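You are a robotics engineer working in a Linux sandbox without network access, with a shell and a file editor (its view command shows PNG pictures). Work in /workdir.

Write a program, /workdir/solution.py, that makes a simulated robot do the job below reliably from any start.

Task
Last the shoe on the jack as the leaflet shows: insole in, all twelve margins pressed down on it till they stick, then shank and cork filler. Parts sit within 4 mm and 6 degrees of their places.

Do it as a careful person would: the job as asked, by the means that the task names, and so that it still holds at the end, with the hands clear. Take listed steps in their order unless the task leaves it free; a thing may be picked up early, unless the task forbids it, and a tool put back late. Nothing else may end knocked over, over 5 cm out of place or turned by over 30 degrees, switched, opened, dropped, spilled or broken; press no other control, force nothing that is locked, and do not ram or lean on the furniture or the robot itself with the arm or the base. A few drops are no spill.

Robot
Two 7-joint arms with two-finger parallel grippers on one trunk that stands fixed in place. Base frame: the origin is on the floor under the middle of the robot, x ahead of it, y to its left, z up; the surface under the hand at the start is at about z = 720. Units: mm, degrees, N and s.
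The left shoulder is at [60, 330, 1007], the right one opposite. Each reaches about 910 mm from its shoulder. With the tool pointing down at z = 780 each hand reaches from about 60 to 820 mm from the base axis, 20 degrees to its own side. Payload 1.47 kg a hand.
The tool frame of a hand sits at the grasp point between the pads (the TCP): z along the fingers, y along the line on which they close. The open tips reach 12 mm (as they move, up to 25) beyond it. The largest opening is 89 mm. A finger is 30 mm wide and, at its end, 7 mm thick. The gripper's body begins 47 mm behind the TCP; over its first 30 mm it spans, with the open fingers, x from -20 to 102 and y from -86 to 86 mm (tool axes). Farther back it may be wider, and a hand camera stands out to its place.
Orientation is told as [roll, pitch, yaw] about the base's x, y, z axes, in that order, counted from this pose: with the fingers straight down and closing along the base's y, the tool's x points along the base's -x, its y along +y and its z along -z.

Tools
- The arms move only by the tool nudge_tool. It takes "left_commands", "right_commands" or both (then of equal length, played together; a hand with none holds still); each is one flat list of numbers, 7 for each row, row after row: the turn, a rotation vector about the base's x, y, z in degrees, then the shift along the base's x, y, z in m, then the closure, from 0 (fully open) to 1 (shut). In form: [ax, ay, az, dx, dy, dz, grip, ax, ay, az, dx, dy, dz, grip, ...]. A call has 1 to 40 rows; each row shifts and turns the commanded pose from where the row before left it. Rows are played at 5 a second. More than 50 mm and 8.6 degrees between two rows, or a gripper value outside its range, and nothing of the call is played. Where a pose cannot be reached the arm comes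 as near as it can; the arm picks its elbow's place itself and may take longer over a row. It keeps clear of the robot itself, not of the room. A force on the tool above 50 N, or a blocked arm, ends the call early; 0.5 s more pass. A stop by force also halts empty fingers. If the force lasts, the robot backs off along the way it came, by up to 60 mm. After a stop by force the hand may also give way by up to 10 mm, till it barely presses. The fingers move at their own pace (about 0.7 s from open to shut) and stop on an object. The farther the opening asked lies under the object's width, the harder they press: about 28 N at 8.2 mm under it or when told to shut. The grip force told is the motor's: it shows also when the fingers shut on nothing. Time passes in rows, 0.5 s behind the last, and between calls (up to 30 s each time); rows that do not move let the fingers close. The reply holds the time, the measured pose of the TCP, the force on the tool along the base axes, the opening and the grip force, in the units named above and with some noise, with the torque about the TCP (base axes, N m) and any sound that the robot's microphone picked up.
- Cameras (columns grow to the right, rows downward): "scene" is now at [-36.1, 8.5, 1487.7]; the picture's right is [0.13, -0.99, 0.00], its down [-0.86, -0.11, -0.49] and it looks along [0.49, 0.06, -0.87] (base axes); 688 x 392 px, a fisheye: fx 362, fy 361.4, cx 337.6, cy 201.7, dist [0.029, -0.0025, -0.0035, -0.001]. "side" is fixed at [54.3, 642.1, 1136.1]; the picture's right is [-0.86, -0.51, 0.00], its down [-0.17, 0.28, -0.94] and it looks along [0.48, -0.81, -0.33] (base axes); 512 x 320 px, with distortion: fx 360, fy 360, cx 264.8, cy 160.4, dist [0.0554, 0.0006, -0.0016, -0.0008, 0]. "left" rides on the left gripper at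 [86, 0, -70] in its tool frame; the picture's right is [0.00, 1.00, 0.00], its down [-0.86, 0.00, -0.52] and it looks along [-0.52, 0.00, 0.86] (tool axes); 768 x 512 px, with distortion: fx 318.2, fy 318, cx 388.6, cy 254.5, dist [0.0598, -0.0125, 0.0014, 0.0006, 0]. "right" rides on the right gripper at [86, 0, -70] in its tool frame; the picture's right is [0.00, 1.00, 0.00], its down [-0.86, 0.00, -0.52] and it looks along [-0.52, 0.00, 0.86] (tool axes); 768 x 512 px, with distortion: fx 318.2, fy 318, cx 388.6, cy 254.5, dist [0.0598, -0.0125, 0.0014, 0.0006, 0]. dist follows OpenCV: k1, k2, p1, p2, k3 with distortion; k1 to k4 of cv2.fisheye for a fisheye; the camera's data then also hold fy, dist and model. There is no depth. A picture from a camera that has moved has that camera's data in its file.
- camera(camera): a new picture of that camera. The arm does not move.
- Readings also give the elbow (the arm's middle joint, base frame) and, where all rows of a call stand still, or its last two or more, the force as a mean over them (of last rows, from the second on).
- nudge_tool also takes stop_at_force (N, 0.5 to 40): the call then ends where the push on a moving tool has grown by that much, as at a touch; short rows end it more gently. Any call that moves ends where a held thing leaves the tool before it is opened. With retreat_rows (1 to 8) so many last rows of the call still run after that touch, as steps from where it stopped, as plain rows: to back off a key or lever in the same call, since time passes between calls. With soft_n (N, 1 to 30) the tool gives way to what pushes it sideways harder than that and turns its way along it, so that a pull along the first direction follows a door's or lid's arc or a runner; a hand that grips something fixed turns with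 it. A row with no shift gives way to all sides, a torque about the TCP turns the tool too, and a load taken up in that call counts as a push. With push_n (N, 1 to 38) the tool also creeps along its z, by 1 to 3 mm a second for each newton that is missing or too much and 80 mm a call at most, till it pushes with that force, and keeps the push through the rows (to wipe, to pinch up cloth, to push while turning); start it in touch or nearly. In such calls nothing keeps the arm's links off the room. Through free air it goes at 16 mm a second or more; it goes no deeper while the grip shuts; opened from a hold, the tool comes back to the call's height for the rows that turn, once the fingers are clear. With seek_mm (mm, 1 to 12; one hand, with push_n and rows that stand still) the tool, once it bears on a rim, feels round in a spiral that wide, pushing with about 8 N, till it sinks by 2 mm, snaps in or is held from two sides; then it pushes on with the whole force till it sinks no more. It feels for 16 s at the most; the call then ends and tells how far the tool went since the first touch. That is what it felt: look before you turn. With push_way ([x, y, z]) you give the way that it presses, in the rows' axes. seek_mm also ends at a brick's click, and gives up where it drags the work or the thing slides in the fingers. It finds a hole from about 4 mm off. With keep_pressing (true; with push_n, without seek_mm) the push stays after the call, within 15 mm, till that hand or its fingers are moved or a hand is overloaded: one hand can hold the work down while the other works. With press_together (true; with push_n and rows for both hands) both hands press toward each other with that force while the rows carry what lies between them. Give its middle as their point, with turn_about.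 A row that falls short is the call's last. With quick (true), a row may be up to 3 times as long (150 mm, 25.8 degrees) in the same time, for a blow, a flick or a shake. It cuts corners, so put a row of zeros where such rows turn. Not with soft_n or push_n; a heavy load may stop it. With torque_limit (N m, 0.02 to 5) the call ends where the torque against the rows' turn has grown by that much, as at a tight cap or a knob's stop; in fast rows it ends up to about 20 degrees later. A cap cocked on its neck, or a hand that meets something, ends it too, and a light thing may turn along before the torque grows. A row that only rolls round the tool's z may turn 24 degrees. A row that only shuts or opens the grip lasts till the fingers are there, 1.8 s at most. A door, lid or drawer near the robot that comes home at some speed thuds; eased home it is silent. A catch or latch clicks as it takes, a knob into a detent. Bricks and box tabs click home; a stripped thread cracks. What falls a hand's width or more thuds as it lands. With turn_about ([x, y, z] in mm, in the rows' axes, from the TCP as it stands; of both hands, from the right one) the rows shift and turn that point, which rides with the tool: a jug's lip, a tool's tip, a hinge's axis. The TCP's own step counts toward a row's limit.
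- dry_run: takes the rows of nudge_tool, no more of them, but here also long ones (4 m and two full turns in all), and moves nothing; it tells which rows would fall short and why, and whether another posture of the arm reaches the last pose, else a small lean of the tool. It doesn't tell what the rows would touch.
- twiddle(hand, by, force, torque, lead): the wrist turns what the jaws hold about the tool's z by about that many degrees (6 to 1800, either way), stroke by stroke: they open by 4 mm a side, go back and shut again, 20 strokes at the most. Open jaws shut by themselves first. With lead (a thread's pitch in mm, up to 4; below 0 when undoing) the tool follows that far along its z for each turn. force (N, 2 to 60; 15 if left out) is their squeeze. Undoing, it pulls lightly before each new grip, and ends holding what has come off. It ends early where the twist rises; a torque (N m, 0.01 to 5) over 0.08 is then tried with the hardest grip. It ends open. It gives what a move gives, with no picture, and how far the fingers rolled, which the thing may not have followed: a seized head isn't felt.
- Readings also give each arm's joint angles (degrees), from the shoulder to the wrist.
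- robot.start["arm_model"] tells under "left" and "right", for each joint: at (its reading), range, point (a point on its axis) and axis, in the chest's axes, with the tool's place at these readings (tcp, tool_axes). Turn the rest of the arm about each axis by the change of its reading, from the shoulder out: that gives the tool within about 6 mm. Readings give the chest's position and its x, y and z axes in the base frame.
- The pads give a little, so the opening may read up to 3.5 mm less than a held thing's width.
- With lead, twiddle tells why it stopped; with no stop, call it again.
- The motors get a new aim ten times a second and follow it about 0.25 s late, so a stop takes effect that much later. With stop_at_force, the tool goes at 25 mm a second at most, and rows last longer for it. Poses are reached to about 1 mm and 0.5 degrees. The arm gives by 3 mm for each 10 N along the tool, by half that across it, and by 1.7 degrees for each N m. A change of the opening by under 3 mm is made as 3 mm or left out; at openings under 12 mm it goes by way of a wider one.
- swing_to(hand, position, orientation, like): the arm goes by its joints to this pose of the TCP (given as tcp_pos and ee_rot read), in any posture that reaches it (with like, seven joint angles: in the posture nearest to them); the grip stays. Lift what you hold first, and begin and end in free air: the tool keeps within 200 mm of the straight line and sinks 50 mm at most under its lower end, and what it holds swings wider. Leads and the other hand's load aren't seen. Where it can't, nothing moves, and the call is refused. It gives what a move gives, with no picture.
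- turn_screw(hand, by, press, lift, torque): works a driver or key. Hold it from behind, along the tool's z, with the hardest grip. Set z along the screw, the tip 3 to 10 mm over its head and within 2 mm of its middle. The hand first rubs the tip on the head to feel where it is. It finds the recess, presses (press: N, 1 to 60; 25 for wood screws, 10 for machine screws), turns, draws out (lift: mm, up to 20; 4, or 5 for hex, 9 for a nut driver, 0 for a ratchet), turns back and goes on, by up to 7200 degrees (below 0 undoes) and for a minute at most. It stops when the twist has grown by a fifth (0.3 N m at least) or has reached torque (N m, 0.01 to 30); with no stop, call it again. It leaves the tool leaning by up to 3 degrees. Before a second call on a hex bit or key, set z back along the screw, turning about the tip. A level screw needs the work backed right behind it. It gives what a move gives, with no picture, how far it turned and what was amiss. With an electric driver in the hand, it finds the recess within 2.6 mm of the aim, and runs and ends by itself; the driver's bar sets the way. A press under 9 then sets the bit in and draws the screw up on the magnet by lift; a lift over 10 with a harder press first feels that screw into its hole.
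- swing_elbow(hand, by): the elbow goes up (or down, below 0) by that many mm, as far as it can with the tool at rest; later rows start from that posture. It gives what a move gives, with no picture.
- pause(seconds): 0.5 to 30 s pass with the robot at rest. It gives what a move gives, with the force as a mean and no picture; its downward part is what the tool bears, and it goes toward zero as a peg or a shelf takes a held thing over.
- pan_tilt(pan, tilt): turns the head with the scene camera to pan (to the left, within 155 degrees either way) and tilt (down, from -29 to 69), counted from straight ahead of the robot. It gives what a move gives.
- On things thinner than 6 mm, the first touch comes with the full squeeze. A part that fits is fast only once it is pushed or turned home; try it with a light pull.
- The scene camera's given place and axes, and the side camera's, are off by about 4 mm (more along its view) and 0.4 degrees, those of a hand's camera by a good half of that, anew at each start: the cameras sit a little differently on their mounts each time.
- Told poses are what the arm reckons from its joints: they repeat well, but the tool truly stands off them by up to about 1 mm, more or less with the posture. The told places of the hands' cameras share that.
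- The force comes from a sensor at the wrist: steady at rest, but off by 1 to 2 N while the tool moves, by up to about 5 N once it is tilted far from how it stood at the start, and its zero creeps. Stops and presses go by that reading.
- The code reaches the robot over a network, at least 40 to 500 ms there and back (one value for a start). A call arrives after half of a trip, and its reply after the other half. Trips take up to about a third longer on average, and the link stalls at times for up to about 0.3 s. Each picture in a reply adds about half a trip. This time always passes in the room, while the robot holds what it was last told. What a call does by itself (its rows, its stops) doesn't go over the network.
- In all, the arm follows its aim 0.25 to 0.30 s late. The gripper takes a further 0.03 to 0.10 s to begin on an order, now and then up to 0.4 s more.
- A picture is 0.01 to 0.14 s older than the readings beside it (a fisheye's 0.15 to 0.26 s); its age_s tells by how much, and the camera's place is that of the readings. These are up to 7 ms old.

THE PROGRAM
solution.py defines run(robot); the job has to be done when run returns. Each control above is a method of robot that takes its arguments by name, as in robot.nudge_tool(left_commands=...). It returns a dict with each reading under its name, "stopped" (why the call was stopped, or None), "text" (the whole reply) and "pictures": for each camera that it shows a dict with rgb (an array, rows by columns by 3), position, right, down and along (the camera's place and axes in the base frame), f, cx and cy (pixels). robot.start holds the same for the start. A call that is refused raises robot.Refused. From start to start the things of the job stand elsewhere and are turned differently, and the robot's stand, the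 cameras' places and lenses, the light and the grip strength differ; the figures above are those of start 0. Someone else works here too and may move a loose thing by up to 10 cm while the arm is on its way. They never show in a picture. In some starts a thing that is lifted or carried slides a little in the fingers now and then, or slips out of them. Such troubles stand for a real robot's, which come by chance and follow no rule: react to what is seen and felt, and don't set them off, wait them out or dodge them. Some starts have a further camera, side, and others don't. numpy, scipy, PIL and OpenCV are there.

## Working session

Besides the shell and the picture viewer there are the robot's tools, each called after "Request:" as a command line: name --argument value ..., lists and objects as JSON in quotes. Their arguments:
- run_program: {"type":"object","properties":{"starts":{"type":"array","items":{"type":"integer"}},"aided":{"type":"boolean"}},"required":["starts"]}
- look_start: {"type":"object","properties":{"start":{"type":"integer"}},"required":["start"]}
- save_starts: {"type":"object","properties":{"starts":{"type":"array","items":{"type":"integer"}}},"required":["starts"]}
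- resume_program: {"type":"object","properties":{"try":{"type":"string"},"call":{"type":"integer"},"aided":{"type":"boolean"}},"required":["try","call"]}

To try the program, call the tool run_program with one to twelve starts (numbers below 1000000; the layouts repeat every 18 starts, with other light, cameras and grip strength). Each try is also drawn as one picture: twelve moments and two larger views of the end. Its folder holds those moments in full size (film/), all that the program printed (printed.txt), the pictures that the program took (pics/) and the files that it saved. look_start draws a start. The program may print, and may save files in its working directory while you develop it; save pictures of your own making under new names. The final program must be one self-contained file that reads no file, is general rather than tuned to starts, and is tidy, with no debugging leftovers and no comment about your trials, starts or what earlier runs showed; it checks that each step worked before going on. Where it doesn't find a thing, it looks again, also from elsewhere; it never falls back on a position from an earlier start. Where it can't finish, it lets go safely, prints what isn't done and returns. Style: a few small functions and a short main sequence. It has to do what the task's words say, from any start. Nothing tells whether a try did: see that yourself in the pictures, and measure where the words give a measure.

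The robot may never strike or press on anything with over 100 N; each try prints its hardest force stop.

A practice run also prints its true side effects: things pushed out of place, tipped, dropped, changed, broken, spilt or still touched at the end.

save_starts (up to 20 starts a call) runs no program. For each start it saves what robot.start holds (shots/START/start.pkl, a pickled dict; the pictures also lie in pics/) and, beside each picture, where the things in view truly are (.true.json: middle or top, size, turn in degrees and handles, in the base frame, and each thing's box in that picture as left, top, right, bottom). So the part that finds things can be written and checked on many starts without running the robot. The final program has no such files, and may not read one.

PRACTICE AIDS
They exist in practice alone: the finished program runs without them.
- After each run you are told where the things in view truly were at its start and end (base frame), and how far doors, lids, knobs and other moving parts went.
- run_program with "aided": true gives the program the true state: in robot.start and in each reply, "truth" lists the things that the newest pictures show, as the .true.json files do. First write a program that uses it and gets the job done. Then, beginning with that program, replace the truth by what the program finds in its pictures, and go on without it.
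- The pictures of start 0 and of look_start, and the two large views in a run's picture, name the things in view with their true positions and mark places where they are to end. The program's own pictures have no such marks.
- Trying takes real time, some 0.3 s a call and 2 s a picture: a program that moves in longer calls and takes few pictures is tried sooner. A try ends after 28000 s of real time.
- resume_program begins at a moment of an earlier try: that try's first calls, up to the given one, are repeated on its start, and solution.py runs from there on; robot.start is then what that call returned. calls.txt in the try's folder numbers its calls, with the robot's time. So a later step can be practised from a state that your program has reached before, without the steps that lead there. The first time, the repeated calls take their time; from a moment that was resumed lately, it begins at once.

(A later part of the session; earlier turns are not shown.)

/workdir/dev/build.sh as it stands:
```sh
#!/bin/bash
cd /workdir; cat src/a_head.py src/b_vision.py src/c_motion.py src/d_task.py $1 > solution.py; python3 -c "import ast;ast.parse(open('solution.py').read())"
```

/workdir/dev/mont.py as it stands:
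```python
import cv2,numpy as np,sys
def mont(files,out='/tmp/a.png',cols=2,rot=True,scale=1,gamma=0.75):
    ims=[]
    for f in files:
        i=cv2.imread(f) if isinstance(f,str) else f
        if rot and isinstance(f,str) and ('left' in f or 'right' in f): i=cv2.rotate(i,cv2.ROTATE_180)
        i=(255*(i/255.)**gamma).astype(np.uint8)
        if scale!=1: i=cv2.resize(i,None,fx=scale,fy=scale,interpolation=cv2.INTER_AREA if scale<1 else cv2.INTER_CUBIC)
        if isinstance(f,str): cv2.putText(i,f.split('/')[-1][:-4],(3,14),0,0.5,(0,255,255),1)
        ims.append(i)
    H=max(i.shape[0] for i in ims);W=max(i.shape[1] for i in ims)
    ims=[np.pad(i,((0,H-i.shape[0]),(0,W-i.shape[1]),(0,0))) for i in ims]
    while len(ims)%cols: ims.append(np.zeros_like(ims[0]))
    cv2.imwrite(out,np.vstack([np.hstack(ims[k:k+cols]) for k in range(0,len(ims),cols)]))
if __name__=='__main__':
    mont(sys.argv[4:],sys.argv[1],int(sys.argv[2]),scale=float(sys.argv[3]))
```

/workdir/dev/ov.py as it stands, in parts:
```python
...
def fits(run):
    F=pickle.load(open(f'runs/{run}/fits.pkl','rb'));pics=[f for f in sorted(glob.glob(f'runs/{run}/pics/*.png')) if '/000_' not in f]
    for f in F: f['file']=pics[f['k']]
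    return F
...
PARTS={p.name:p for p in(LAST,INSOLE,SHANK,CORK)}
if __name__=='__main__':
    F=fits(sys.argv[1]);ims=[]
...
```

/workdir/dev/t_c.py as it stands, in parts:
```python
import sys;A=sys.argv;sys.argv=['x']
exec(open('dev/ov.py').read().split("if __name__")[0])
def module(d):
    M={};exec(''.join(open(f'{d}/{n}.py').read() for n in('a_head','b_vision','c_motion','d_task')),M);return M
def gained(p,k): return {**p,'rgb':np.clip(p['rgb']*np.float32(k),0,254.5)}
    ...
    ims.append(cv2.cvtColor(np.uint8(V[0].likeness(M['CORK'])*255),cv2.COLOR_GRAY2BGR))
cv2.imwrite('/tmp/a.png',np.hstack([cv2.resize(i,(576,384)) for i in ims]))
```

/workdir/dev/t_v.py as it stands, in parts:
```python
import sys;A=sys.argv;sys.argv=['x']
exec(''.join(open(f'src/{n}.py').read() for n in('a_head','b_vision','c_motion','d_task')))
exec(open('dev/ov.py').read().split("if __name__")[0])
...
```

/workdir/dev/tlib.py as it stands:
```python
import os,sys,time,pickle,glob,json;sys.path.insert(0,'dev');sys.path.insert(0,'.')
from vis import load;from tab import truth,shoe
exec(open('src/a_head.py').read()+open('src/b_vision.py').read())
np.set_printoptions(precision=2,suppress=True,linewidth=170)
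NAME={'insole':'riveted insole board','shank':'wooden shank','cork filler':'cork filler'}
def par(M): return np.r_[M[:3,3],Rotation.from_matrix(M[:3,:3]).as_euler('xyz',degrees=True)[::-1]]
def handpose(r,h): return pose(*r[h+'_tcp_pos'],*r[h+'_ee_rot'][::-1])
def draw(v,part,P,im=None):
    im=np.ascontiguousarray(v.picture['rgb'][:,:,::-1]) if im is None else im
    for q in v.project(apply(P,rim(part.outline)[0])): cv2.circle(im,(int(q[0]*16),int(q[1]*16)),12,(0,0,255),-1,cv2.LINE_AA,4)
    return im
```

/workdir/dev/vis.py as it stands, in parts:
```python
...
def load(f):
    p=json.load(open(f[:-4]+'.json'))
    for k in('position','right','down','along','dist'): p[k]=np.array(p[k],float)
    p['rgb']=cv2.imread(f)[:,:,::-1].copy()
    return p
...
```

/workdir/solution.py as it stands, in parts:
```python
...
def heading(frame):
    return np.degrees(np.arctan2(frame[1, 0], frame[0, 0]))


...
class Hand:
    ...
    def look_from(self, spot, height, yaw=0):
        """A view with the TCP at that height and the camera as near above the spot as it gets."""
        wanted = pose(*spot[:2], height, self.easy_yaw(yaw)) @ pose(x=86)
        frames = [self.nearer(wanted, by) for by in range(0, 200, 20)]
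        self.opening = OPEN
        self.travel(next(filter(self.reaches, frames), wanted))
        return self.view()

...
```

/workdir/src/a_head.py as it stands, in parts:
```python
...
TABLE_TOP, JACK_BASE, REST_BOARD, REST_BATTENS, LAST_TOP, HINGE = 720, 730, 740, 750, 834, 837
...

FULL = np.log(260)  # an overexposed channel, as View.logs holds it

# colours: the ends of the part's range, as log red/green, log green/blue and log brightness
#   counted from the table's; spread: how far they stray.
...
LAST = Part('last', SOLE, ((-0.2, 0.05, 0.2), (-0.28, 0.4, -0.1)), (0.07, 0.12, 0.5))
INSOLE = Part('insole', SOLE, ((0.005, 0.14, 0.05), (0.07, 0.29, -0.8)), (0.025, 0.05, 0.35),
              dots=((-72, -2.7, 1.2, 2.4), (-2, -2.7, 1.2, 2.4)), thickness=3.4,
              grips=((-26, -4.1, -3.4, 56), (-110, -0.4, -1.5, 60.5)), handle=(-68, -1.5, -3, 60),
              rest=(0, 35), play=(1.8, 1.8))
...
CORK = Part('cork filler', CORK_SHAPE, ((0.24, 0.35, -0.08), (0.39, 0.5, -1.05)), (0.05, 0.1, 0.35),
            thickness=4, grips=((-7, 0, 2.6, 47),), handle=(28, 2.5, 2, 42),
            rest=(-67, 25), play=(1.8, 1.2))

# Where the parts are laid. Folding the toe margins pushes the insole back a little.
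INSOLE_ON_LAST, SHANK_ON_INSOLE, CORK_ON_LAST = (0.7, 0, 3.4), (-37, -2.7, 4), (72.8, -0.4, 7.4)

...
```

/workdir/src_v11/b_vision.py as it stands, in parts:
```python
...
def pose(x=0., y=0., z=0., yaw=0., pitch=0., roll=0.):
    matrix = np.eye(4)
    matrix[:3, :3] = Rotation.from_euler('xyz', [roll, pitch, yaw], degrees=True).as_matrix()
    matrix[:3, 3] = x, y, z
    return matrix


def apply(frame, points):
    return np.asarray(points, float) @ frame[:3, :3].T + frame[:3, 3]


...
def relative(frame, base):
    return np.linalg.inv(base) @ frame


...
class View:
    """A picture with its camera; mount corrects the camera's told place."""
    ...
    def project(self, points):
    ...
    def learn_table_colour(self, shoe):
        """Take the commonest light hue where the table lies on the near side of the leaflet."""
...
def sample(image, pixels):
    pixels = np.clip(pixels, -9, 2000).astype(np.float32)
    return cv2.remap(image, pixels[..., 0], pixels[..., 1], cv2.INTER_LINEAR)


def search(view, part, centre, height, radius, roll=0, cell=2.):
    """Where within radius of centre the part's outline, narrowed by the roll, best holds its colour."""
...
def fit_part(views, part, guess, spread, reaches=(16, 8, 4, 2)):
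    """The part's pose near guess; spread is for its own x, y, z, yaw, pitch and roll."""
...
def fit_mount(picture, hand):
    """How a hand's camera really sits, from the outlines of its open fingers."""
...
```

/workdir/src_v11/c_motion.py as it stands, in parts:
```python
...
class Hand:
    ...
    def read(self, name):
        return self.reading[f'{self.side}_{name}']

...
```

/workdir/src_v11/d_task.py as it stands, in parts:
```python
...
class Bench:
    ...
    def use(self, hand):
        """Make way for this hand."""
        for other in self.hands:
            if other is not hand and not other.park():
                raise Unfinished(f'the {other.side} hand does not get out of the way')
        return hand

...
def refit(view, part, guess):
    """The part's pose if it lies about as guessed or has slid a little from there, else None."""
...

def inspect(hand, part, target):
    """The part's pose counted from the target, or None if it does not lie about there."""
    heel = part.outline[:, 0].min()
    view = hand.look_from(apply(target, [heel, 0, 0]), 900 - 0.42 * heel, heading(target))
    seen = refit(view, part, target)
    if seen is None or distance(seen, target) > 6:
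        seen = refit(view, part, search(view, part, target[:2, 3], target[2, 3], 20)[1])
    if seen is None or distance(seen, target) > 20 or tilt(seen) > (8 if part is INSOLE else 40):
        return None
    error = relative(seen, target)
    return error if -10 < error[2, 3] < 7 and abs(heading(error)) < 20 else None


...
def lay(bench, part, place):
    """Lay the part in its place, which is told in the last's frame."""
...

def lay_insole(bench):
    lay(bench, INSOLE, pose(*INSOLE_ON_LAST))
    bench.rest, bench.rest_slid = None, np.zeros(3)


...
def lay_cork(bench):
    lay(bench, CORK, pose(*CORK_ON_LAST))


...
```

```bash
cd /workdir
sed -n 1,30p dev/ov.py | cut -c1-200; cat > dev/t_cork.py <<'E'
import sys;A=sys.argv;sys.argv=['x']
exec(open('dev/ov.py').read().split("if __name__")[0])
exec(''.join(open(f'src/{n}.py').read() for n in('a_head','b_vision','c_motion','d_task')))
from multiprocessing import Pool
cv2.setNumThreads(1)
SH={0:(462.5,-25),1:(412.5,-25),2:(412.5,-75),3:(412.5,-75),4:(562.5,25),5:(462.5,75),6:(412.5,-25),7:(627.4,-26.5,-45),8:(512.5,-25),9:(562.5,25),10:(462.5,25),11:(412.5,25),12:(556.7,-97.3,-45),13:(412.5,-25),14:(462.5,-75),15:(462.5,-75),16:(512.5,-25),17:(462.5,-125)}
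T={'064':{110016:(534,-24),110017:(485,-25),110018:(485,-74),110019:(486,-76),110020:(634,26),110021:(535,76),110022:(485,-25),110023:(677,-78),110024:(585,-25)},
'065':{110025:(634,26),110026:(535,25),110027:(484,25),110028:(608,-150),110029:(485,-25),110030:(535,-75),110031:(535,-76),110032:(584,-26),110033:(536,-125)},
'066':{110018:(484,-76),110020:(633,24),110021:(536,74)},
'067':{120006:(535,-25),120007:(485,-26),120010:(635,23),120011:(534,73),120012:(484,-28),120013:(678,-78),120015:(635,25),120017:(485,22),120018:(607,-150),120019:(485,-26),120021:(535,-75),120023:(535,-126)}}
TOOL=np.eye(4);TOOL[:3]=np.column_stack([[0,1,0],[.857,0,.515],[.515,0,-.857],[-86,0,70]])
def job(a):
    r,s=a;d=f'runs/{r}_start{s}';x,y,*w=SH[s%18];true=pose(x,y,LAST_TOP,*w)
    P=[f for f in sorted(glob.glob(d+'/pics/*_right.png')) if '/000_' not in f]
    p=load(P[0]);told=View(p).frame
    hand=pose(*(told[:3,3]+[86,0,-70]))
    c=json.load(open(P[0][:-4]+'.json'))
    hand=told@np.linalg.inv(CAM)
    mount,sh=fit_mount(p,hand);v=View(p);v.learn_table_colour(true);tc=v.table_colour
    V=lambda f:View(load(f),mount,tc)
    g=search(V(P[1]),LAST,true[:2,3],LAST_TOP,60)[1]
    shoe,_=fit_part([V(P[2])],LAST,g,(4,4,.01,3,.01,.01))
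    cork=refit(V(P[-1]),CORK,shoe@pose(72.8,0,7.4))
    return dict(run=d,mount=mount,tc=tc,shoe=shoe,true=true,cork=cork,tcork=apply(np.linalg.inv(true),[*T[r][s],LAST_TOP+7.4]),P=P)
f=fits('062_start30013')[0];CAM=None
import inspect as I
v=View(load('start0/pics/000_right.png'));CAM=relative(v.frame,pose(410.7,-291.3,1030,0.2))
if __name__=='__main__':
    with Pool() as p: R=p.map(job,[(r,s) for r in T for s in T[r]],chunksize=1)
    pickle.dump(R,open('/tmp/cork.pkl','wb'))
    for o in R:
        m=par(relative(o['cork'],o['shoe']@pose(72.8,0,7.4)));t=o['tcork'][:2]-[72.8,0];e=par(relative(o['shoe'],o['true']))
        print(o['run'][5:].replace('_start',' '),'meas %5.1f %5.1f z %4.1f roll %4.1f| true %5.1f %5.1f | m-t %5.1f %5.1f | shoe %4.1f %4.1f %4.1f'%(*m[:3],m[5],*t,*(m[:2]-t),*e[:2],e[3]))
E
python3 dev/t_cork.py
```

```text
exec(open('dev/tlib.py').read())
from mont import mont
def fits(run):
    F=pickle.load(open(f'runs/{run}/fits.pkl','rb'));pics=[f for f in sorted(glob.glob(f'runs/{run}/pics/*.png')) if '/000_' not in f]
    for f in F: f['file']=pics[f['k']]
    return F
def viewof(f):
    v=View(load(f['file']),table_colour=f['table']);v.frame=f['frame'];return v
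PARTS={p.name:p for p in(LAST,INSOLE,SHANK,CORK)}
if __name__=='__main__':
    F=fits(sys.argv[1]);ims=[]
    for n in sys.argv[3:]:
        f=[f for f in F if f['pic']<=int(n)][-1];v=viewof(f);im=draw(v,upturned(PARTS[f['part']]) if f['up'] and f['part']=='insole' else PARTS[f['part']],f['P'])
        for d in PARTS[f['part']].dots:
            q=v.project(apply(f['P'],d[:3]));cv2.drawMarker(im,(int(q[0]+.5),int(q[1]+.5)),(255,0,0),0,7)
        im=cv2.rotate(im,cv2.ROTATE_180);cv2.putText(im,f['file'][-13:],(3,14),0,.5,(0,255,255));ims.append(im)
    mont(ims,cols=2,scale=float(sys.argv[2]))
064 110016 meas  -0.9   0.9 z -0.7 roll  1.8| true  -1.3   1.0 | m-t   0.4  -0.1 | shoe -1.3 -1.0  0.1
064 110017 meas   0.1   0.4 z -1.1 roll  1.6| true  -0.3   0.0 | m-t   0.4   0.4 | shoe -2.1 -1.4 -0.1
064 110018 meas  -0.4   1.6 z  0.2 roll  3.3| true  -0.3   1.0 | m-t  -0.1   0.6 | shoe -0.0 -0.7 -0.0
064 110019 meas   0.9  -0.1 z -1.4 roll  1.5| true   0.7  -1.0 | m-t   0.2   0.9 | shoe -1.7 -1.1 -0.3
064 110020 meas  -0.4   1.5 z  0.1 roll  3.9| true  -1.3   1.0 | m-t   0.9   0.5 | shoe -2.9  0.4  0.1
064 110021 meas  -0.6   1.6 z  0.1 roll  3.1| true  -0.3   1.0 | m-t  -0.3   0.6 | shoe -0.1 -1.1  0.1
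064 110022 meas  -1.0   0.8 z -1.4 roll  1.8| true  -0.3   0.0 | m-t  -0.7   0.8 | shoe -0.5 -0.3 -0.1
064 110023 meas  -1.0   0.4 z -1.2 roll  1.8| true  -1.3  -1.3 | m-t   0.3   1.8 | shoe -1.4 -1.6 -0.6
064 110024 meas   0.0   0.2 z -1.2 roll  1.4| true  -0.3   0.0 | m-t   0.3   0.2 | shoe  0.6 -2.2  0.2
065 110025 meas  -0.8   0.6 z -0.6 roll  1.5| true  -1.3   1.0 | m-t   0.5  -0.4 | shoe -0.4 -0.5  0.1
065 110026 meas   0.4   0.3 z -1.0 roll  1.8| true  -0.3   0.0 | m-t   0.7   0.3 | shoe -1.1 -1.2 -0.0
065 110027 meas  -1.4   1.1 z -1.2 roll  1.7| true  -1.3   0.0 | m-t  -0.1   1.1 | shoe -0.1 -2.3 -0.1
065 110028 meas  -0.5   0.1 z -1.4 roll  1.6| true   0.7  -1.0 | m-t  -1.2   1.1 | shoe -0.1 -1.9 -0.2
065 110029 meas  -0.2   0.1 z -1.0 roll  1.4| true  -0.3   0.0 | m-t   0.1   0.1 | shoe  0.1 -1.4  0.0
065 110030 meas   0.0  -0.3 z -1.0 roll  1.7| true  -0.3   0.0 | m-t   0.3  -0.3 | shoe -0.5 -0.6  0.0
065 110031 meas  -0.3  -0.4 z -1.2 roll  1.4| true  -0.3  -1.0 | m-t  -0.0   0.6 | shoe -0.9 -1.5 -0.2
065 110032 meas  -0.8  -0.1 z -1.4 roll  1.7| true  -1.3  -1.0 | m-t   0.5   0.9 | shoe -0.8 -1.3 -0.4
065 110033 meas  -0.3   0.8 z -1.2 roll  1.1| true   0.7   0.0 | m-t  -1.0   0.8 | shoe  0.5 -1.1 -0.4
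066 110018 meas  -0.6  -1.3 z -0.9 roll  1.7| true  -1.3  -1.0 | m-t   0.7  -0.3 | shoe -0.6 -0.6  0.0
066 110020 meas  -0.7  -0.6 z -1.8 roll  1.6| true  -2.3  -1.0 | m-t   1.6   0.4 | shoe -2.6  0.6  0.1
066 110021 meas   0.6  -0.1 z -1.4 roll  1.5| true   0.7  -1.0 | m-t  -0.1   0.9 | shoe -0.1 -1.2 -0.1
067 120006 meas  -0.2  -0.2 z -1.0 roll  2.4| true  -0.3   0.0 | m-t   0.1  -0.2 | shoe -0.2 -1.3  0.1
067 120007 meas  -0.4  -0.6 z -1.1 roll  1.9| true  -0.3  -1.0 | m-t  -0.1   0.4 | shoe  0.5 -2.3 -0.1
067 120010 meas   0.4  -1.1 z -0.1 roll  0.9| true  -0.3  -2.0 | m-t   0.7   0.9 | shoe -0.6 -0.7 -0.2
067 120011 meas  -1.3  -0.5 z -0.9 roll  1.3| true  -1.3  -2.0 | m-t  -0.0   1.5 | shoe -0.3 -2.0 -0.4
067 120012 meas  -0.2  -1.5 z -0.8 roll  1.6| true  -1.3  -3.0 | m-t   1.1   1.5 | shoe -1.1 -0.7 -0.2
067 120013 meas  -1.3  -0.5 z -0.8 roll  2.0| true  -0.6  -0.6 | m-t  -0.7   0.1 | shoe -0.7 -1.1 -0.1
067 120015 meas  -0.5   0.1 z -0.9 roll  0.6| true  -0.3   0.0 | m-t  -0.2   0.1 | shoe  0.9 -2.4  0.0
067 120017 meas  -0.6  -1.0 z -1.6 roll  1.6| true  -0.3  -3.0 | m-t  -0.3   2.0 | shoe -1.0 -3.1 -0.7
067 120018 meas   0.1  -0.6 z -1.0 roll  1.6| true   0.0  -1.7 | m-t   0.1   1.1 | shoe -1.7 -1.3 -0.2
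067 120019 meas  -0.7  -0.3 z -1.8 roll  1.5| true  -0.3  -1.0 | m-t  -0.4   0.7 | shoe  0.6 -1.0 -0.2
067 120021 meas   0.4   0.2 z -2.9 roll  1.9| true  -0.3   0.0 | m-t   0.7   0.2 | shoe -1.7 -2.0  0.2
067 120023 meas  -0.6  -0.1 z -1.0 roll  1.7| true  -0.3  -1.0 | m-t  -0.3   0.9 | shoe -1.4 -1.5 -0.2
```

```bash
cd /workdir && cat > dev/t_hollow.py <<'E'
import sys;A=sys.argv;sys.argv=['x']
exec(open('dev/ov.py').read().split("if __name__")[0])
exec(''.join(open(f'src/{n}.py').read() for n in('a_head','b_vision','c_motion','d_task')))
R=pickle.load(open('/tmp/cork.pkl','rb'))
x,y=np.meshgrid(np.arange(0,145,.125),np.arange(45,-45,-.125));ims=[]
for o in (R[12],R[18],R[21]):
    v=View(load(o['P'][-1]),o['mount'],o['tc'])
    px=v.project(apply(o['shoe'],np.dstack([x,y,0*x+6])))
    ims.append(sample(np.float32(v.picture['rgb']),px))
im=np.uint8(ims[0])[...,::-1].copy()
for u in range(0,145,10): cv2.line(im,(u*8,0),(u*8,720),(0,255,0),1);cv2.putText(im,str(u),(u*8+2,12),0,.4,(0,255,255))
for w in range(-40,41,10): cv2.line(im,(0,(45-w)*8),(1160,(45-w)*8),(0,255,0),1);cv2.putText(im,str(w),(2,(45-w)*8-2),0,.4,(0,255,255))
cv2.imwrite('/tmp/a.png',im)
E
python3 dev/t_hollow.py
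```

```text
(no output)
```

View /tmp/a.png

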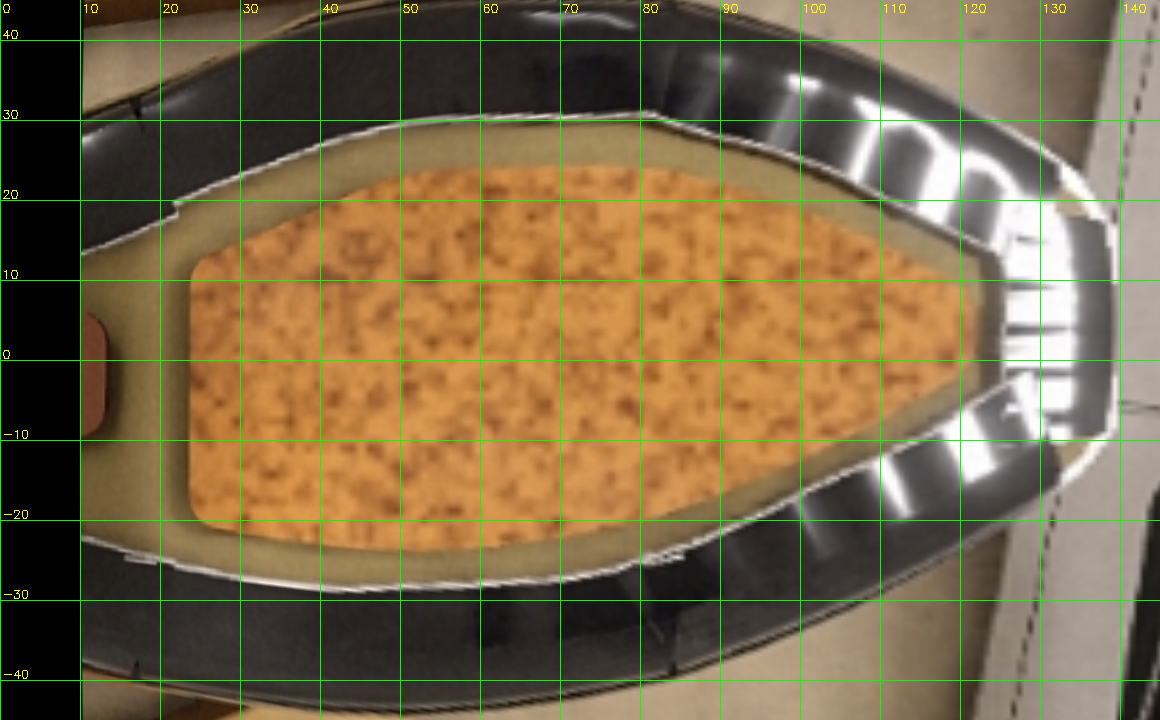

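```bash
cd /workdir && cat > dev/t_hollow2.py <<'E'
import sys;A=sys.argv;sys.argv=['x']
exec(open('dev/ov.py').read().split("if __name__")[0])
exec(''.join(open(f'src/{n}.py').read() for n in('a_head','b_vision','c_motion','d_task')))
R=pickle.load(open('/tmp/cork.pkl','rb'))
H=np.array([(25,-25.8),(43,-28.3),(62,-27.5),(74,-26),(86,-22.3),(100,-16),(122.5,-4),(122.5,13),(100,24.3),(82,30),(60,30),(50,29.3),(40,26.3),(25,20.2)])-[72.8,0]
part=INSOLE._replace(outline=H,dots=(),thickness=0)
E=[];RES=[]
for o in R:
    v=View(load(o['P'][-1]),o['mount'],o['tc']);g=o['shoe']@pose(72.8,0,5)
    h,s=fit_part([v],part,g,(2,2,1,1,.01,.01),(6,3,2))
    m=par(relative(o['cork'],h));t=o['tcork'][:2]-[72.8,0];m0=par(relative(o['cork'],g))
    E.append([*(m[:2]-t),*(m0[:2]-t),s,*par(relative(h,g))[:4],m[1],t[1],m[5]])
    print(o['run'][5:].replace('_start',' '),np.round(E[-1],1))
E=np.array(E);print(E.mean(0).round(2));print(E.std(0).round(2))
E
python3 dev/t_hollow2.py | tail -35 | cut -c1-90
```

```text
064 110016 [ 0.3  1.   0.4 -0.1  0.7  0.2 -1.1  2.6  0.3  2.   1.   1.8]
064 110017 [ 0.1  1.1  0.4  0.4  0.7  0.3 -0.7  2.7  0.1  1.1  0.   1.6]
064 110018 [ 0.4  1.6 -0.1  0.6  0.7 -0.5 -1.   2.8  0.4  2.6  1.   3.3]
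064 110019 [-1.1  1.3  0.2  0.9  0.8  1.3 -0.4  0.5 -0.1  0.3 -1.   1.5]
064 110020 [ 0.5  1.8  0.9  0.5  0.6  0.4 -1.3  2.5  0.1  2.8  1.   3.9]
064 110021 [ 0.   1.9 -0.3  0.6  0.7 -0.3 -1.3  2.6  0.2  2.9  1.   3.1]
064 110022 [ 0.1  1.6 -0.7  0.8  0.7 -0.8 -0.8  2.6  0.4  1.6  0.   1.8]
064 110023 [ 1.3  1.9  0.3  1.8  0.7 -1.  -0.1  4.4 -0.6  0.5 -1.3  1.8]
064 110024 [-0.6  1.6  0.3  0.2  0.8  0.9 -1.4  1.2 -0.2  1.6  0.   1.4]
065 110025 [ 1.3  1.2  0.5 -0.4  0.8 -0.8 -1.7  3.2  0.2  2.2  1.   1.5]
065 110026 [ 0.4  1.4  0.7  0.3  0.7  0.3 -1.   2.5  0.1  1.4  0.   1.8]
065 110027 [ 0.8  1.9 -0.1  1.1  0.7 -0.9 -0.9  2.5  0.2  1.9  0.   1.7]
065 110028 [ 1.   1.5 -1.2  1.1  0.7 -2.2 -0.4  3.9 -0.4  0.5 -1.   1.6]
065 110029 [ 0.4  1.7  0.1  0.1  0.7 -0.3 -1.6  3.1  0.1  1.7  0.   1.4]
065 110030 [ 0.1  1.1  0.3 -0.3  0.7  0.2 -1.4  1.8 -0.3  1.1  0.   1.7]
065 110031 [-0.4  1.2 -0.   0.6  0.7  0.3 -0.6  1.3 -0.1  0.2 -1.   1.4]
065 110032 [ 2.   1.4  0.5  0.9  0.7 -1.5 -0.6  3.9 -0.1  0.4 -1.   1.7]
065 110033 [-1.1  1.  -1.   0.8  0.7  0.1 -0.2  1.1  0.1  1.   0.   1.1]
066 110018 [ 1.7  0.9  0.7 -0.3  0.7 -0.9 -1.1  3.6 -0.  -0.1 -1.   1.7]
066 110020 [ 1.6  1.7  1.6  0.4  0.8  0.  -1.4  1.7 -0.4  0.7 -1.   1.6]
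066 110021 [ 0.7  1.6 -0.1  0.9  0.7 -0.9 -0.8  3.2 -0.   0.6 -1.   1.5]
067 120006 [ 1.   1.4  0.1 -0.2  0.7 -0.9 -1.6  3.8 -0.3  1.4  0.   2.4]
067 120007 [ 0.2  1.6 -0.1  0.4  0.7 -0.2 -1.3  1.8 -0.4  0.6 -1.   1.9]
067 120010 [ 2.1  1.8  0.7  0.9  0.7 -1.4 -0.9  5.  -0.7 -0.2 -2.   0.9]
067 120011 [ 0.4  1.4 -0.   1.5  0.8 -0.4  0.1  3.2 -0.3 -0.6 -2.   1.3]
067 120012 [ 0.1  1.8  1.1  1.5  0.7  1.  -0.3  1.7 -0.5 -1.2 -3.   1.6]
067 120013 [ 0.4  1.3 -0.7  0.1  0.7 -1.1 -1.2  3.1  0.2  0.6 -0.6  2. ]
067 120015 [ 2.1  1.5 -0.2  0.1  0.7 -2.3 -1.3  4.3 -0.3  1.5  0.   0.6]
067 120017 [-1.5  1.5 -0.3  2.   0.7  1.3  0.5  0.4 -0.4 -1.5 -3.   1.6]
067 120018 [-1.   1.6  0.1  1.1  0.8  1.  -0.5  1.5 -0.1 -0.1 -1.7  1.6]
067 120019 [-0.1  2.1 -0.4  0.7  0.7 -0.3 -1.4  1.7  0.   1.1 -1.   1.5]
067 120021 [ 1.7  0.9  0.7  0.2  0.7 -1.  -0.6  2.1 -0.2  0.9  0.   1.9]
067 120023 [ 0.2  2.  -0.3  0.9  0.7 -0.5 -1.1  2.9  0.1  1.  -1.   1.7]
[ 0.46  1.5   0.13  0.61  0.71 -0.33 -0.88  2.59 -0.09  0.93 -0.57  1.75]
[0.91 0.32 0.58 0.59 0.03 0.89 0.53 1.09 0.27 1.03 1.04 0.63]
```

```bash
cd /workdir && cat > dev/t_hollow3.py <<'E'
import sys;A=sys.argv;sys.argv=['x']
exec(open('dev/ov.py').read().split("if __name__")[0])
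exec(''.join(open(f'src/{n}.py').read() for n in('a_head','b_vision','c_motion','d_task')))
R=pickle.load(open('/tmp/cork.pkl','rb'))
H=np.array([(25,-25.8),(43,-28.3),(62,-27.5),(74,-26),(86,-22.3),(100,-16),(122.5,-4),(122.5,13),(100,24.3),(82,30),(60,30),(50,29.3),(40,26.3),(25,20.2)])-[72.8,0]
part=INSOLE._replace(outline=H,dots=(),thickness=0)
E=[];RES=[];ims=[]
for o in R:
    v=View(load(o['P'][-1]),o['mount'],o['tc']);g=o['shoe']@pose(72.8,0,7.4);t=o['tcork'][1];row=[]
    # the picture of the second margin check
    def cam(f): return relative(pose(*json.load(open(f[:-4]+'.json'))['position']),o['shoe'])[:3,3]
    f=min(o['P'],key=lambda f:np.linalg.norm(cam(f)-[-54.5,0,1000-834]));w=View(load(f),o['mount'],o['tc'])
    for view in v,w:
        for sp in ((.01,2,.01,1,.01,.01),(2,2,2,1,.01,.01)):
            h,s=fit_part([view],part,g,sp,(8,4,2));e=par(relative(h,g))
            row+=[relative(o['cork'],h)[1,3]-t,e[0],e[2],e[3],s]
    E.append(row)
    if len(ims)<2: ims.append(cv2.rotate(draw(w,part,h),cv2.ROTATE_180)[150:400,280:500])
E=np.array(E).reshape(len(R),4,5)
for k in range(4): print(['final y','final all','early y','early all'][k],E[:,k].mean(0).round(2),E[:,k].std(0).round(2),E[:,k,4].min().round(2))
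cv2.imwrite('/tmp/a.png',cv2.resize(np.hstack(ims),None,fx=2,fy=2))
E
python3 dev/t_hollow3.py
```

```text
final y [ 1.45 -0.    0.    0.06  0.67] [0.35 0.   0.   0.36 0.06] 0.52
final all [ 1.47 -0.38  0.42 -0.07  0.72] [0.32 0.87 1.21 0.27 0.04] 0.65
early y [ 1.54 -0.   -0.    0.64  0.7 ] [0.41 0.   0.   0.26 0.05] 0.57
early all [ 1.67 -2.45  0.78  0.19  0.8 ] [0.44 0.49 0.5  0.3  0.03] 0.72
```

View /tmp/a.png

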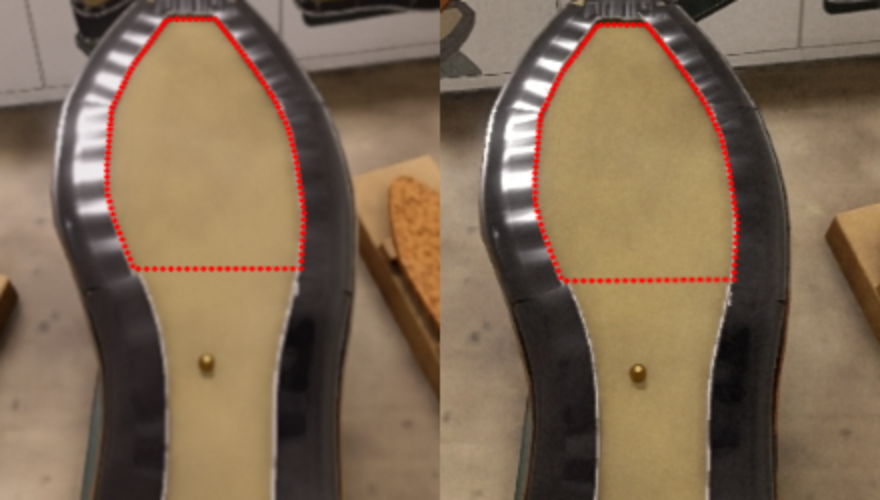

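```bash
cd /workdir && python3 - <<'E'
p='src/a_head.py'
s=open(p).read()
s=s.replace("(72.8, -0.4, 7.4)","(72.8, 0.2, 7.4)")
s=s.replace("""

FULL = np.log""","""
# The insole that the folded margins leave open at the forepart, counted from the cork's place.
HOLLOW_SHAPE = np.array([
    (-47.8, -26.9), (-29.8, -29.4), (-10.8, -28.6), (1.2, -27.1), (13.2, -23.4), (27.2, -17.1),
    (49.7, -5.1), (49.7, 11.9), (27.2, 23.2), (9.2, 28.9), (-12.8, 28.9), (-22.8, 28.2),
    (-32.8, 25.2), (-47.8, 19.1)])

FULL = np.log""")
s=s.replace("""            rest=(-67, 25), play=(1.8, 1.2))
""","""            rest=(-67, 25), play=(1.8, 1.2))
HOLLOW = INSOLE._replace(outline=HOLLOW_SHAPE, dots=(), thickness=0)
""")
open(p,'w').write(s)
p='src/d_task.py'
s=open(p).read()
s=s.replace('''def inspect(hand, part, target):
    """The part's pose counted from the target, or None if it does not lie about there."""
    heel = part.outline[:, 0].min()
    view = hand.look_from(apply(target, [heel, 0, 0]), 900 - 0.42 * heel, heading(target))
''','''def look_over(hand, part, target):
    """A view from above the heel end of the part's place."""
    heel = part.outline[:, 0].min()
    return hand.look_from(apply(target, [heel, 0, 0]), 900 - 0.42 * heel, heading(target))


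def inspect(hand, part, target):
    """The part's pose counted from the target, or None if it does not lie about there."""
    view = look_over(hand, part, target)
''')
s=s.replace('''def lay_insole(bench):''','''def find_hollow(hand):
    """The cork's place in the last's frame, centred between the folded margins where they show well."""
    place = hand.shoe @ pose(*CORK_ON_LAST)
    found, share = fit_part([look_over(hand, CORK, place)], HOLLOW, place,
                            (.01, 2, .01, .01, .01, .01), (8, 4, 2))
    return relative(found if share > 0.4 else place, hand.shoe)


def lay_insole(bench):''')
s=s.replace("lay(bench, CORK, pose(*CORK_ON_LAST))","lay(bench, CORK, find_hollow(bench.use(bench.right)))")
open(p,'w').write(s)
E
bash dev/build.sh; diff /tmp/final_v11.py solution.py; awk 'length>108' solution.py | wc -l; cp -r src src_v12; cp solution.py /tmp/final_v12.py
```

```text
37a38,42
> # The insole that the folded margins leave open at the forepart, counted from the cork's place.
> HOLLOW_SHAPE = np.array([
>     (-47.8, -26.9), (-29.8, -29.4), (-10.8, -28.6), (1.2, -27.1), (13.2, -23.4), (27.2, -17.1),
>     (49.7, -5.1), (49.7, 11.9), (27.2, 23.2), (9.2, 28.9), (-12.8, 28.9), (-22.8, 28.2),
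>     (-32.8, 25.2), (-47.8, 19.1)])
60a66
> HOLLOW = INSOLE._replace(outline=HOLLOW_SHAPE, dots=(), thickness=0)
63c69
< INSOLE_ON_LAST, SHANK_ON_INSOLE, CORK_ON_LAST = (0.7, 0, 3.4), (-37, -2.7, 4), (72.8, -0.4, 7.4)
---
> INSOLE_ON_LAST, SHANK_ON_INSOLE, CORK_ON_LAST = (0.7, 0, 3.4), (-37, -2.7, 4), (72.8, 0.2, 7.4)
903a910,915
> def look_over(hand, part, target):
>     """A view from above the heel end of the part's place."""
>     heel = part.outline[:, 0].min()
>     return hand.look_from(apply(target, [heel, 0, 0]), 900 - 0.42 * heel, heading(target))
> 
> 
906,907c918
<     heel = part.outline[:, 0].min()
<     view = hand.look_from(apply(target, [heel, 0, 0]), 900 - 0.42 * heel, heading(target))
---
>     view = look_over(hand, part, target)
1019a1031,1038
> def find_hollow(hand):
>     """The cork's place in the last's frame, centred between the folded margins where they show well."""
>     place = hand.shoe @ pose(*CORK_ON_LAST)
>     found, share = fit_part([look_over(hand, CORK, place)], HOLLOW, place,
>                             (.01, 2, .01, .01, .01, .01), (8, 4, 2))
>     return relative(found if share > 0.4 else place, hand.shoe)
> 
> 
1030c1049
<     lay(bench, CORK, pose(*CORK_ON_LAST))
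---
>     lay(bench, CORK, find_hollow(bench.use(bench.right)))
0
```

Request:
run_program --starts '[120012,120017,110020]'

```text
start 120012: the program ran to its end; ended at 376 s after 234 calls; force stops 0; side effects: none; picture: runs/068_start120012/film.png
truly, at the start (base frame, mm): riveted insole board middle [417.0, 139.0, 754.0], turned -27.0 degrees; wooden shank middle [350.0, -152.0, 752.0], turned 4.0 degrees; cork filler middle [496.0, -141.0, 752.0], turned 4.0 degrees; jack shoe inner waist margin middle [393.0, 8.0, 848.0], turned to 102.0 degrees (shut 0.0, open 102.0); jack shoe inner quarter margin middle [329.0, 9.0, 847.0], turned to 102.0 degrees (shut 0.0, open 102.0); jack shoe inner ball margin middle [462.0, 22.0, 849.0], turned to 102.0 degrees (shut 0.0, open 102.0); jack shoe inner heel corner margin middle [284.0, 6.0, 847.0], turned to 102.0 degrees (shut 0.0, open 102.0); jack shoe outer waist margin middle [393.0, -65.0, 847.0], turned to 102.0 degrees (shut 0.0, open 102.0); jack shoe outer quarter margin middle [328.0, -61.0, 846.0], turned to 102.0 degrees (shut 0.0, open 102.0); jack shoe inner toe margin middle [525.0, 14.0, 847.0], turned to 102.0 degrees (shut 0.0, open 102.0); jack shoe heel back margin middle [266.0, -25.0, 847.0], turned to 102.0 degrees (shut 0.0, open 102.0); jack shoe outer heel corner margin middle [284.0, -55.0, 847.0], turned to 102.0 degrees (shut 0.0, open 102.0); jack shoe outer ball margin middle [464.0, -74.0, 848.0], turned to 102.0 degrees (shut 0.0, open 102.0); jack shoe outer toe margin middle [525.0, -58.0, 847.0], turned to 102.0 degrees (shut 0.0, open 102.0); jack shoe toe tip margin middle [558.0, -22.0, 846.0], turned to 102.0 degrees (shut 0.0, open 102.0);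 filler rest middle [430.0, -146.0, 735.0], turned 4.0 degrees
truly, at the end (base frame, mm): riveted insole board middle [411.0, -25.0, 838.0], turned 0.0 degrees; wooden shank middle [374.0, -27.0, 839.0], turned 0.0 degrees; cork filler middle [485.0, -25.0, 839.0], turned 0.0 degrees; jack shoe outer quarter margin middle [329.0, -48.0, 839.0], turned to 0.6 degrees (shut 0.0, open 102.0); jack shoe outer waist margin middle [394.0, -52.0, 839.0], turned to 0.5 degrees (shut 0.0, open 102.0); jack shoe outer heel corner margin middle [291.0, -43.0, 839.0], turned to 0.5 degrees (shut 0.0, open 102.0); jack shoe outer ball margin middle [464.0, -59.0, 839.0], turned to 0.5 degrees (shut 0.0, open 102.0); filler rest middle [431.0, -152.0, 735.0], turned 3.0 degrees; jack shoe heel back margin middle [280.0, -25.0, 839.0], turned to 0.5 degrees (shut 0.0, open 102.0); insole rest middle [418.0, 139.0, 735.0], turned -27.0 degrees; lasted black shoe middle [515.0, 590.0, 786.0], turned -90.0 degrees; jack shoe inner heel corner margin middle [291.0, -7.0, 839.0], turned to 0.5 degrees (shut 0.0, open 102.0); jack shoe inner quarter margin middle [328.0, -4.0, 839.0], turned to 0.5 degrees (shut 0.0, open 102.0); jack shoe inner waist margin middle [394.0, -7.0, 839.0], turned to 0.5 degrees (shut 0.0, open 102.0); jack shoe outer toe margin middle [520.0, -47.0, 839.0], turned to 0.5 degrees (shut 0.0, open 102.0); jack shoe inner ball margin middle [465.0, 7.0, 839.0], turned to 0.5 degrees (shut 0.0, open 102.0)
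truly, parts that move: jack shoe inner waist margin turns from 0 (shut) to 102 (open) degrees: 102 at the start, -0 to 110.9 on the way, 0.5 at the end; jack shoe inner quarter margin turns from 0 (shut) to 102 (open) degrees: 102 at the start, -0 to 102 on the way, 0.5 at the end; jack shoe inner ball margin turns from 0 (shut) to 102 (open) degrees: 102 at the start, -0 to 102 on the way, 0.5 at the end; jack shoe inner heel corner margin turns from 0 (shut) to 102 (open) degrees: 102 at the start, -0 to 102 on the way, 0.5 at the end; jack shoe outer waist margin turns from 0 (shut) to 102 (open) degrees: 102 at the start, -0 to 105.4 on the way, 0.5 at the end; jack shoe outer quarter margin turns from 0 (shut) to 102 (open) degrees: 102 at the start, -0 to 102 on the way, 0.6 at the end; jack shoe inner toe margin turns from 0 (shut) to 102 (open) degrees: 102 at the start, -0 to 102 on the way, 0.5 at the end; jack shoe heel back margin turns from 0 (shut) to 102 (open) degrees: 102 at the start, -0 to 102 on the way, 0.5 at the end

start 120017: the program ran to its end; ended at 375 s after 234 calls; force stops 0; side effects: none; picture: runs/068_start120017/film.png
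truly, at the start (base frame, mm): riveted insole board middle [348.0, 202.0, 754.0], turned -26.0 degrees; wooden shank middle [333.0, -71.0, 752.0], turned -31.0 degrees; cork filler middle [459.0, -147.0, 752.0], turned -31.0 degrees; jack shoe inner quarter margin middle [329.0, 59.0, 847.0], turned to 102.0 degrees (shut 0.0, open 102.0); jack shoe inner waist margin middle [393.0, 58.0, 848.0], turned to 102.0 degrees (shut 0.0, open 102.0); jack shoe outer waist margin middle [393.0, -15.0, 847.0], turned to 102.0 degrees (shut 0.0, open 102.0); jack shoe outer quarter margin middle [328.0, -11.0, 846.0], turned to 102.0 degrees (shut 0.0, open 102.0); jack shoe inner heel corner margin middle [284.0, 56.0, 847.0], turned to 102.0 degrees (shut 0.0, open 102.0); jack shoe outer ball margin middle [464.0, -24.0, 848.0], turned to 102.0 degrees (shut 0.0, open 102.0); jack shoe inner ball margin middle [462.0, 72.0, 849.0], turned to 102.0 degrees (shut 0.0, open 102.0); jack shoe outer heel corner margin middle [284.0, -5.0, 847.0], turned to 102.0 degrees (shut 0.0, open 102.0); jack shoe heel back margin middle [266.0, 25.0, 847.0], turned to 102.0 degrees (shut 0.0, open 102.0); jack shoe outer toe margin middle [525.0, -8.0, 847.0], turned to 102.0 degrees (shut 0.0, open 102.0); jack shoe inner toe margin middle [525.0, 64.0, 847.0], turned to 102.0 degrees (shut 0.0, open 102.0); jack shoe toe tip margin middle [558.0, 28.0, 846.0], turned to 102.0 degrees (shut 0.0, open 102.0); insole rest middle [348.0, 203.0, 735.0], turned -26.0 degrees
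truly, at the end (base frame, mm): riveted insole board middle [413.0, 24.0, 838.0], turned -1.0 degrees; wooden shank middle [376.0, 23.0, 839.0], turned -1.0 degrees; cork filler middle [484.0, 25.0, 839.0], turned 1.0 degrees; insole rest middle [348.0, 199.0, 735.0], turned -25.0 degrees; jack shoe inner quarter margin middle [328.0, 46.0, 839.0], turned to 0.5 degrees (shut 0.0, open 102.0); jack shoe inner heel corner margin middle [291.0, 43.0, 839.0], turned to 0.5 degrees (shut 0.0, open 102.0); jack shoe inner waist margin middle [394.0, 43.0, 839.0], turned to 0.5 degrees (shut 0.0, open 102.0); jack shoe inner ball margin middle [465.0, 57.0, 839.0], turned to 0.5 degrees (shut 0.0, open 102.0); jack shoe heel back margin middle [280.0, 25.0, 839.0], turned to 0.5 degrees (shut 0.0, open 102.0); filler rest middle [403.0, -118.0, 735.0], turned -31.0 degrees; jack shoe outer heel corner margin middle [291.0, 7.0, 839.0], turned to 0.5 degrees (shut 0.0, open 102.0); jack shoe outer quarter margin middle [329.0, 2.0, 839.0], turned to 0.5 degrees (shut 0.0, open 102.0); jack shoe inner toe margin middle [520.0, 52.0, 839.0], turned to 0.5 degrees (shut 0.0, open 102.0); jack shoe outer waist margin middle [394.0, -2.0, 839.0], turned to 0.5 degrees (shut 0.0, open 102.0); jack shoe outer ball margin middle [464.0, -9.0, 839.0], turned to 0.5 degrees (shut 0.0, open 102.0); lasted black shoe middle [515.0, 640.0, 786.0], turned -90.0 degrees
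truly, parts that move: jack shoe inner quarter margin turns from 0 (shut) to 102 (open) degrees: 102 at the start, -0 to 102 on the way, 0.5 at the end; jack shoe inner waist margin turns from 0 (shut) to 102 (open) degrees: 102 at the start, -0 to 103.2 on the way, 0.5 at the end; jack shoe outer waist margin turns from 0 (shut) to 102 (open) degrees: 102 at the start, -0 to 105.3 on the way, 0.5 at the end; jack shoe outer quarter margin turns from 0 (shut) to 102 (open) degrees: 102 at the start, -0 to 102 on the way, 0.5 at the end; jack shoe inner heel corner margin turns from 0 (shut) to 102 (open) degrees: 102 at the start, -0 to 102 on the way, 0.5 at the end; jack shoe outer ball margin turns from 0 (shut) to 102 (open) degrees: 102 at the start, -0 to 102 on the way, 0.5 at the end; jack shoe inner ball margin turns from 0 (shut) to 102 (open) degrees: 102 at the start, -0 to 102 on the way, 0.5 at the end; jack shoe outer heel corner margin turns from 0 (shut) to 102 (open) degrees: 102 at the start, -0 to 102 on the way, 0.5 at the end

start 110020: the program ran to its end; ended at 508 s after 256 calls; force stops 0; side effects: none; picture: runs/068_start110020/film.png
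truly, at the start (base frame, mm): riveted insole board middle [496.0, 140.0, 754.0], turned 27.0 degrees; wooden shank middle [529.0, -76.0, 752.0], turned -21.0 degrees; cork filler middle [666.0, -129.0, 752.0], turned -21.0 degrees; jack shoe outer heel corner margin middle [434.0, -5.0, 847.0], turned to 102.0 degrees (shut 0.0, open 102.0); jack shoe inner heel corner margin middle [434.0, 56.0, 847.0], turned to 102.0 degrees (shut 0.0, open 102.0); jack shoe outer quarter margin middle [478.0, -11.0, 846.0], turned to 102.0 degrees (shut 0.0, open 102.0); jack shoe heel back margin middle [416.0, 25.0, 847.0], turned to 102.0 degrees (shut 0.0, open 102.0); jack shoe inner quarter margin middle [479.0, 59.0, 847.0], turned to 102.0 degrees (shut 0.0, open 102.0); jack shoe outer waist margin middle [543.0, -15.0, 847.0], turned to 102.0 degrees (shut 0.0, open 102.0); jack shoe inner waist margin middle [543.0, 57.0, 848.0], turned to 102.0 degrees (shut 0.0, open 102.0); jack shoe outer ball margin middle [614.0, -24.0, 848.0], turned to 102.0 degrees (shut 0.0, open 102.0); jack shoe inner ball margin middle [612.0, 72.0, 849.0], turned to 102.0 degrees (shut 0.0, open 102.0); insole rest middle [496.0, 141.0, 735.0], turned 27.0 degrees; jack shoe outer toe margin middle [675.0, -9.0, 847.0], turned to 102.0 degrees (shut 0.0, open 102.0); filler rest middle [603.0, -105.0, 735.0], turned -21.0 degrees; jack shoe inner toe margin middle [675.0, 64.0, 847.0], turned to 102.0 degrees (shut 0.0, open 102.0)
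truly, at the end (base frame, mm): riveted insole board middle [563.0, 25.0, 838.0], turned -1.0 degrees; wooden shank middle [525.0, 23.0, 839.0], turned -1.0 degrees; cork filler middle [632.0, 24.0, 839.0], turned 1.0 degrees; jack shoe inner heel corner margin middle [441.0, 43.0, 839.0], turned to 0.5 degrees (shut 0.0, open 102.0); jack shoe inner quarter margin middle [478.0, 46.0, 839.0], turned to 0.5 degrees (shut 0.0, open 102.0); jack shoe heel back margin middle [430.0, 25.0, 839.0], turned to 0.6 degrees (shut 0.0, open 102.0); jack shoe outer heel corner margin middle [441.0, 7.0, 839.0], turned to 0.5 degrees (shut 0.0, open 102.0); insole rest middle [496.0, 141.0, 735.0], turned 27.0 degrees; jack shoe inner waist margin middle [544.0, 43.0, 839.0], turned to 0.5 degrees (shut 0.0, open 102.0); jack shoe outer quarter margin middle [479.0, 1.0, 839.0], turned to 0.5 degrees (shut 0.0, open 102.0)
truly, parts that move: jack shoe outer heel corner margin turns from 0 (shut) to 102 (open) degrees: 102 at the start, -0 to 102 on the way, 0.5 at the end; jack shoe inner heel corner margin turns from 0 (shut) to 102 (open) degrees: 102 at the start, -0 to 102 on the way, 0.5 at the end; jack shoe outer quarter margin turns from 0 (shut) to 102 (open) degrees: 102 at the start, -0 to 102 on the way, 0.5 at the end; jack shoe heel back margin turns from 0 (shut) to 102 (open) degrees: 102 at the start, -0 to 102 on the way, 0.6 at the end; jack shoe inner quarter margin turns from 0 (shut) to 102 (open) degrees: 102 at the start, -0 to 102.1 on the way, 0.5 at the end; jack shoe outer waist margin turns from 0 (shut) to 102 (open) degrees: 102 at the start, -0 to 115.8 on the way, 0.5 at the end; jack shoe inner waist margin turns from 0 (shut) to 102 (open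) degrees: 102 at the start, -0 to 115.5 on the way, 0.5 at the end; jack shoe outer ball margin turns from 0 (shut) to 102 (open) degrees: 102 at the start, -0 to 102 on the way, 0.5 at the end
```

```bash
cd /workdir; cat > dev/t_hollow4.py <<'E'
import sys;B=sys.argv
src=open('dev/t_cork.py').read().split("if __name__")[0];exec(src)
T.update({'068':{120012:(485,-25),120017:(484,25),110020:(632,24)}})
def camx(f,o): return relative(pose(*json.load(open(f[:-4]+'.json'))['position']),o['shoe'])[:3,3]
for s in T['068']:
    o=job(('068',s));g=o['shoe']@pose(72.8,0,7.4);t=o['tcork'][:2]-[72.8,0]
    c=camx(o['P'][-1],o);F=[f for f in o['P'] if np.linalg.norm(camx(f,o)-c)<5]
    print(s,'cam',c.round(),[f[-13:-10] for f in F],'true',t.round(1),'cork',par(relative(o['cork'],g)))
    v=View(load(F[0]),o['mount'],o['tc'])
    for sp in ((.01,2,.01,.01,.01,.01),(2,2,.01,.01,.01,.01),(2,2,2,1,.01,.01),(2,2,2,1,2,2)):
        h,sh=fit_part([v],HOLLOW,g,sp,(8,4,2));print('   ',par(relative(h,g)),round(sh,2),'m-t',(relative(o['cork'],h)[:2,3]-t).round(1))
    for f in F[1:]: print('    later',par(relative(refit(View(load(f),o['mount'],o['tc']),CORK,g),g)))
R=pickle.load(open('/tmp/cork.pkl','rb'));E=[]
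for o in R:
    f=min(o['P'],key=lambda f:np.linalg.norm(camx(f,o)-[-54.5,0,166]));w=View(load(f),o['mount'],o['tc']);g=o['shoe']@pose(72.8,0,7.4);t=o['tcork'][:2]-[72.8,0];row=[relative(o['cork'],g)[0,3]-t[0]]
    for sp in ((2,2,.01,.01,.01,.01),(2,2,2,1,.01,.01)):
        h,sh=fit_part([w],HOLLOW,g,sp,(8,4,2));row+=[relative(o['cork'],h)[0,3]-t[0]]
    E.append(row)
print(np.mean(E,0).round(2),np.std(E,0).round(2))
E
python3 dev/t_hollow4.py
```

```text
Traceback (most recent call last):
  File "/workdir/dev/t_hollow4.py", line 2, in <module>
    src=open('dev/t_cork.py').read().split("if __name__")[0];exec(src)
                                                             ~~~~^^^^^
  File "<string>", line 2
    exec(open('dev/ov.py').read().split("
                                        ^
SyntaxError: unterminated string literal (detected at line 2)
```

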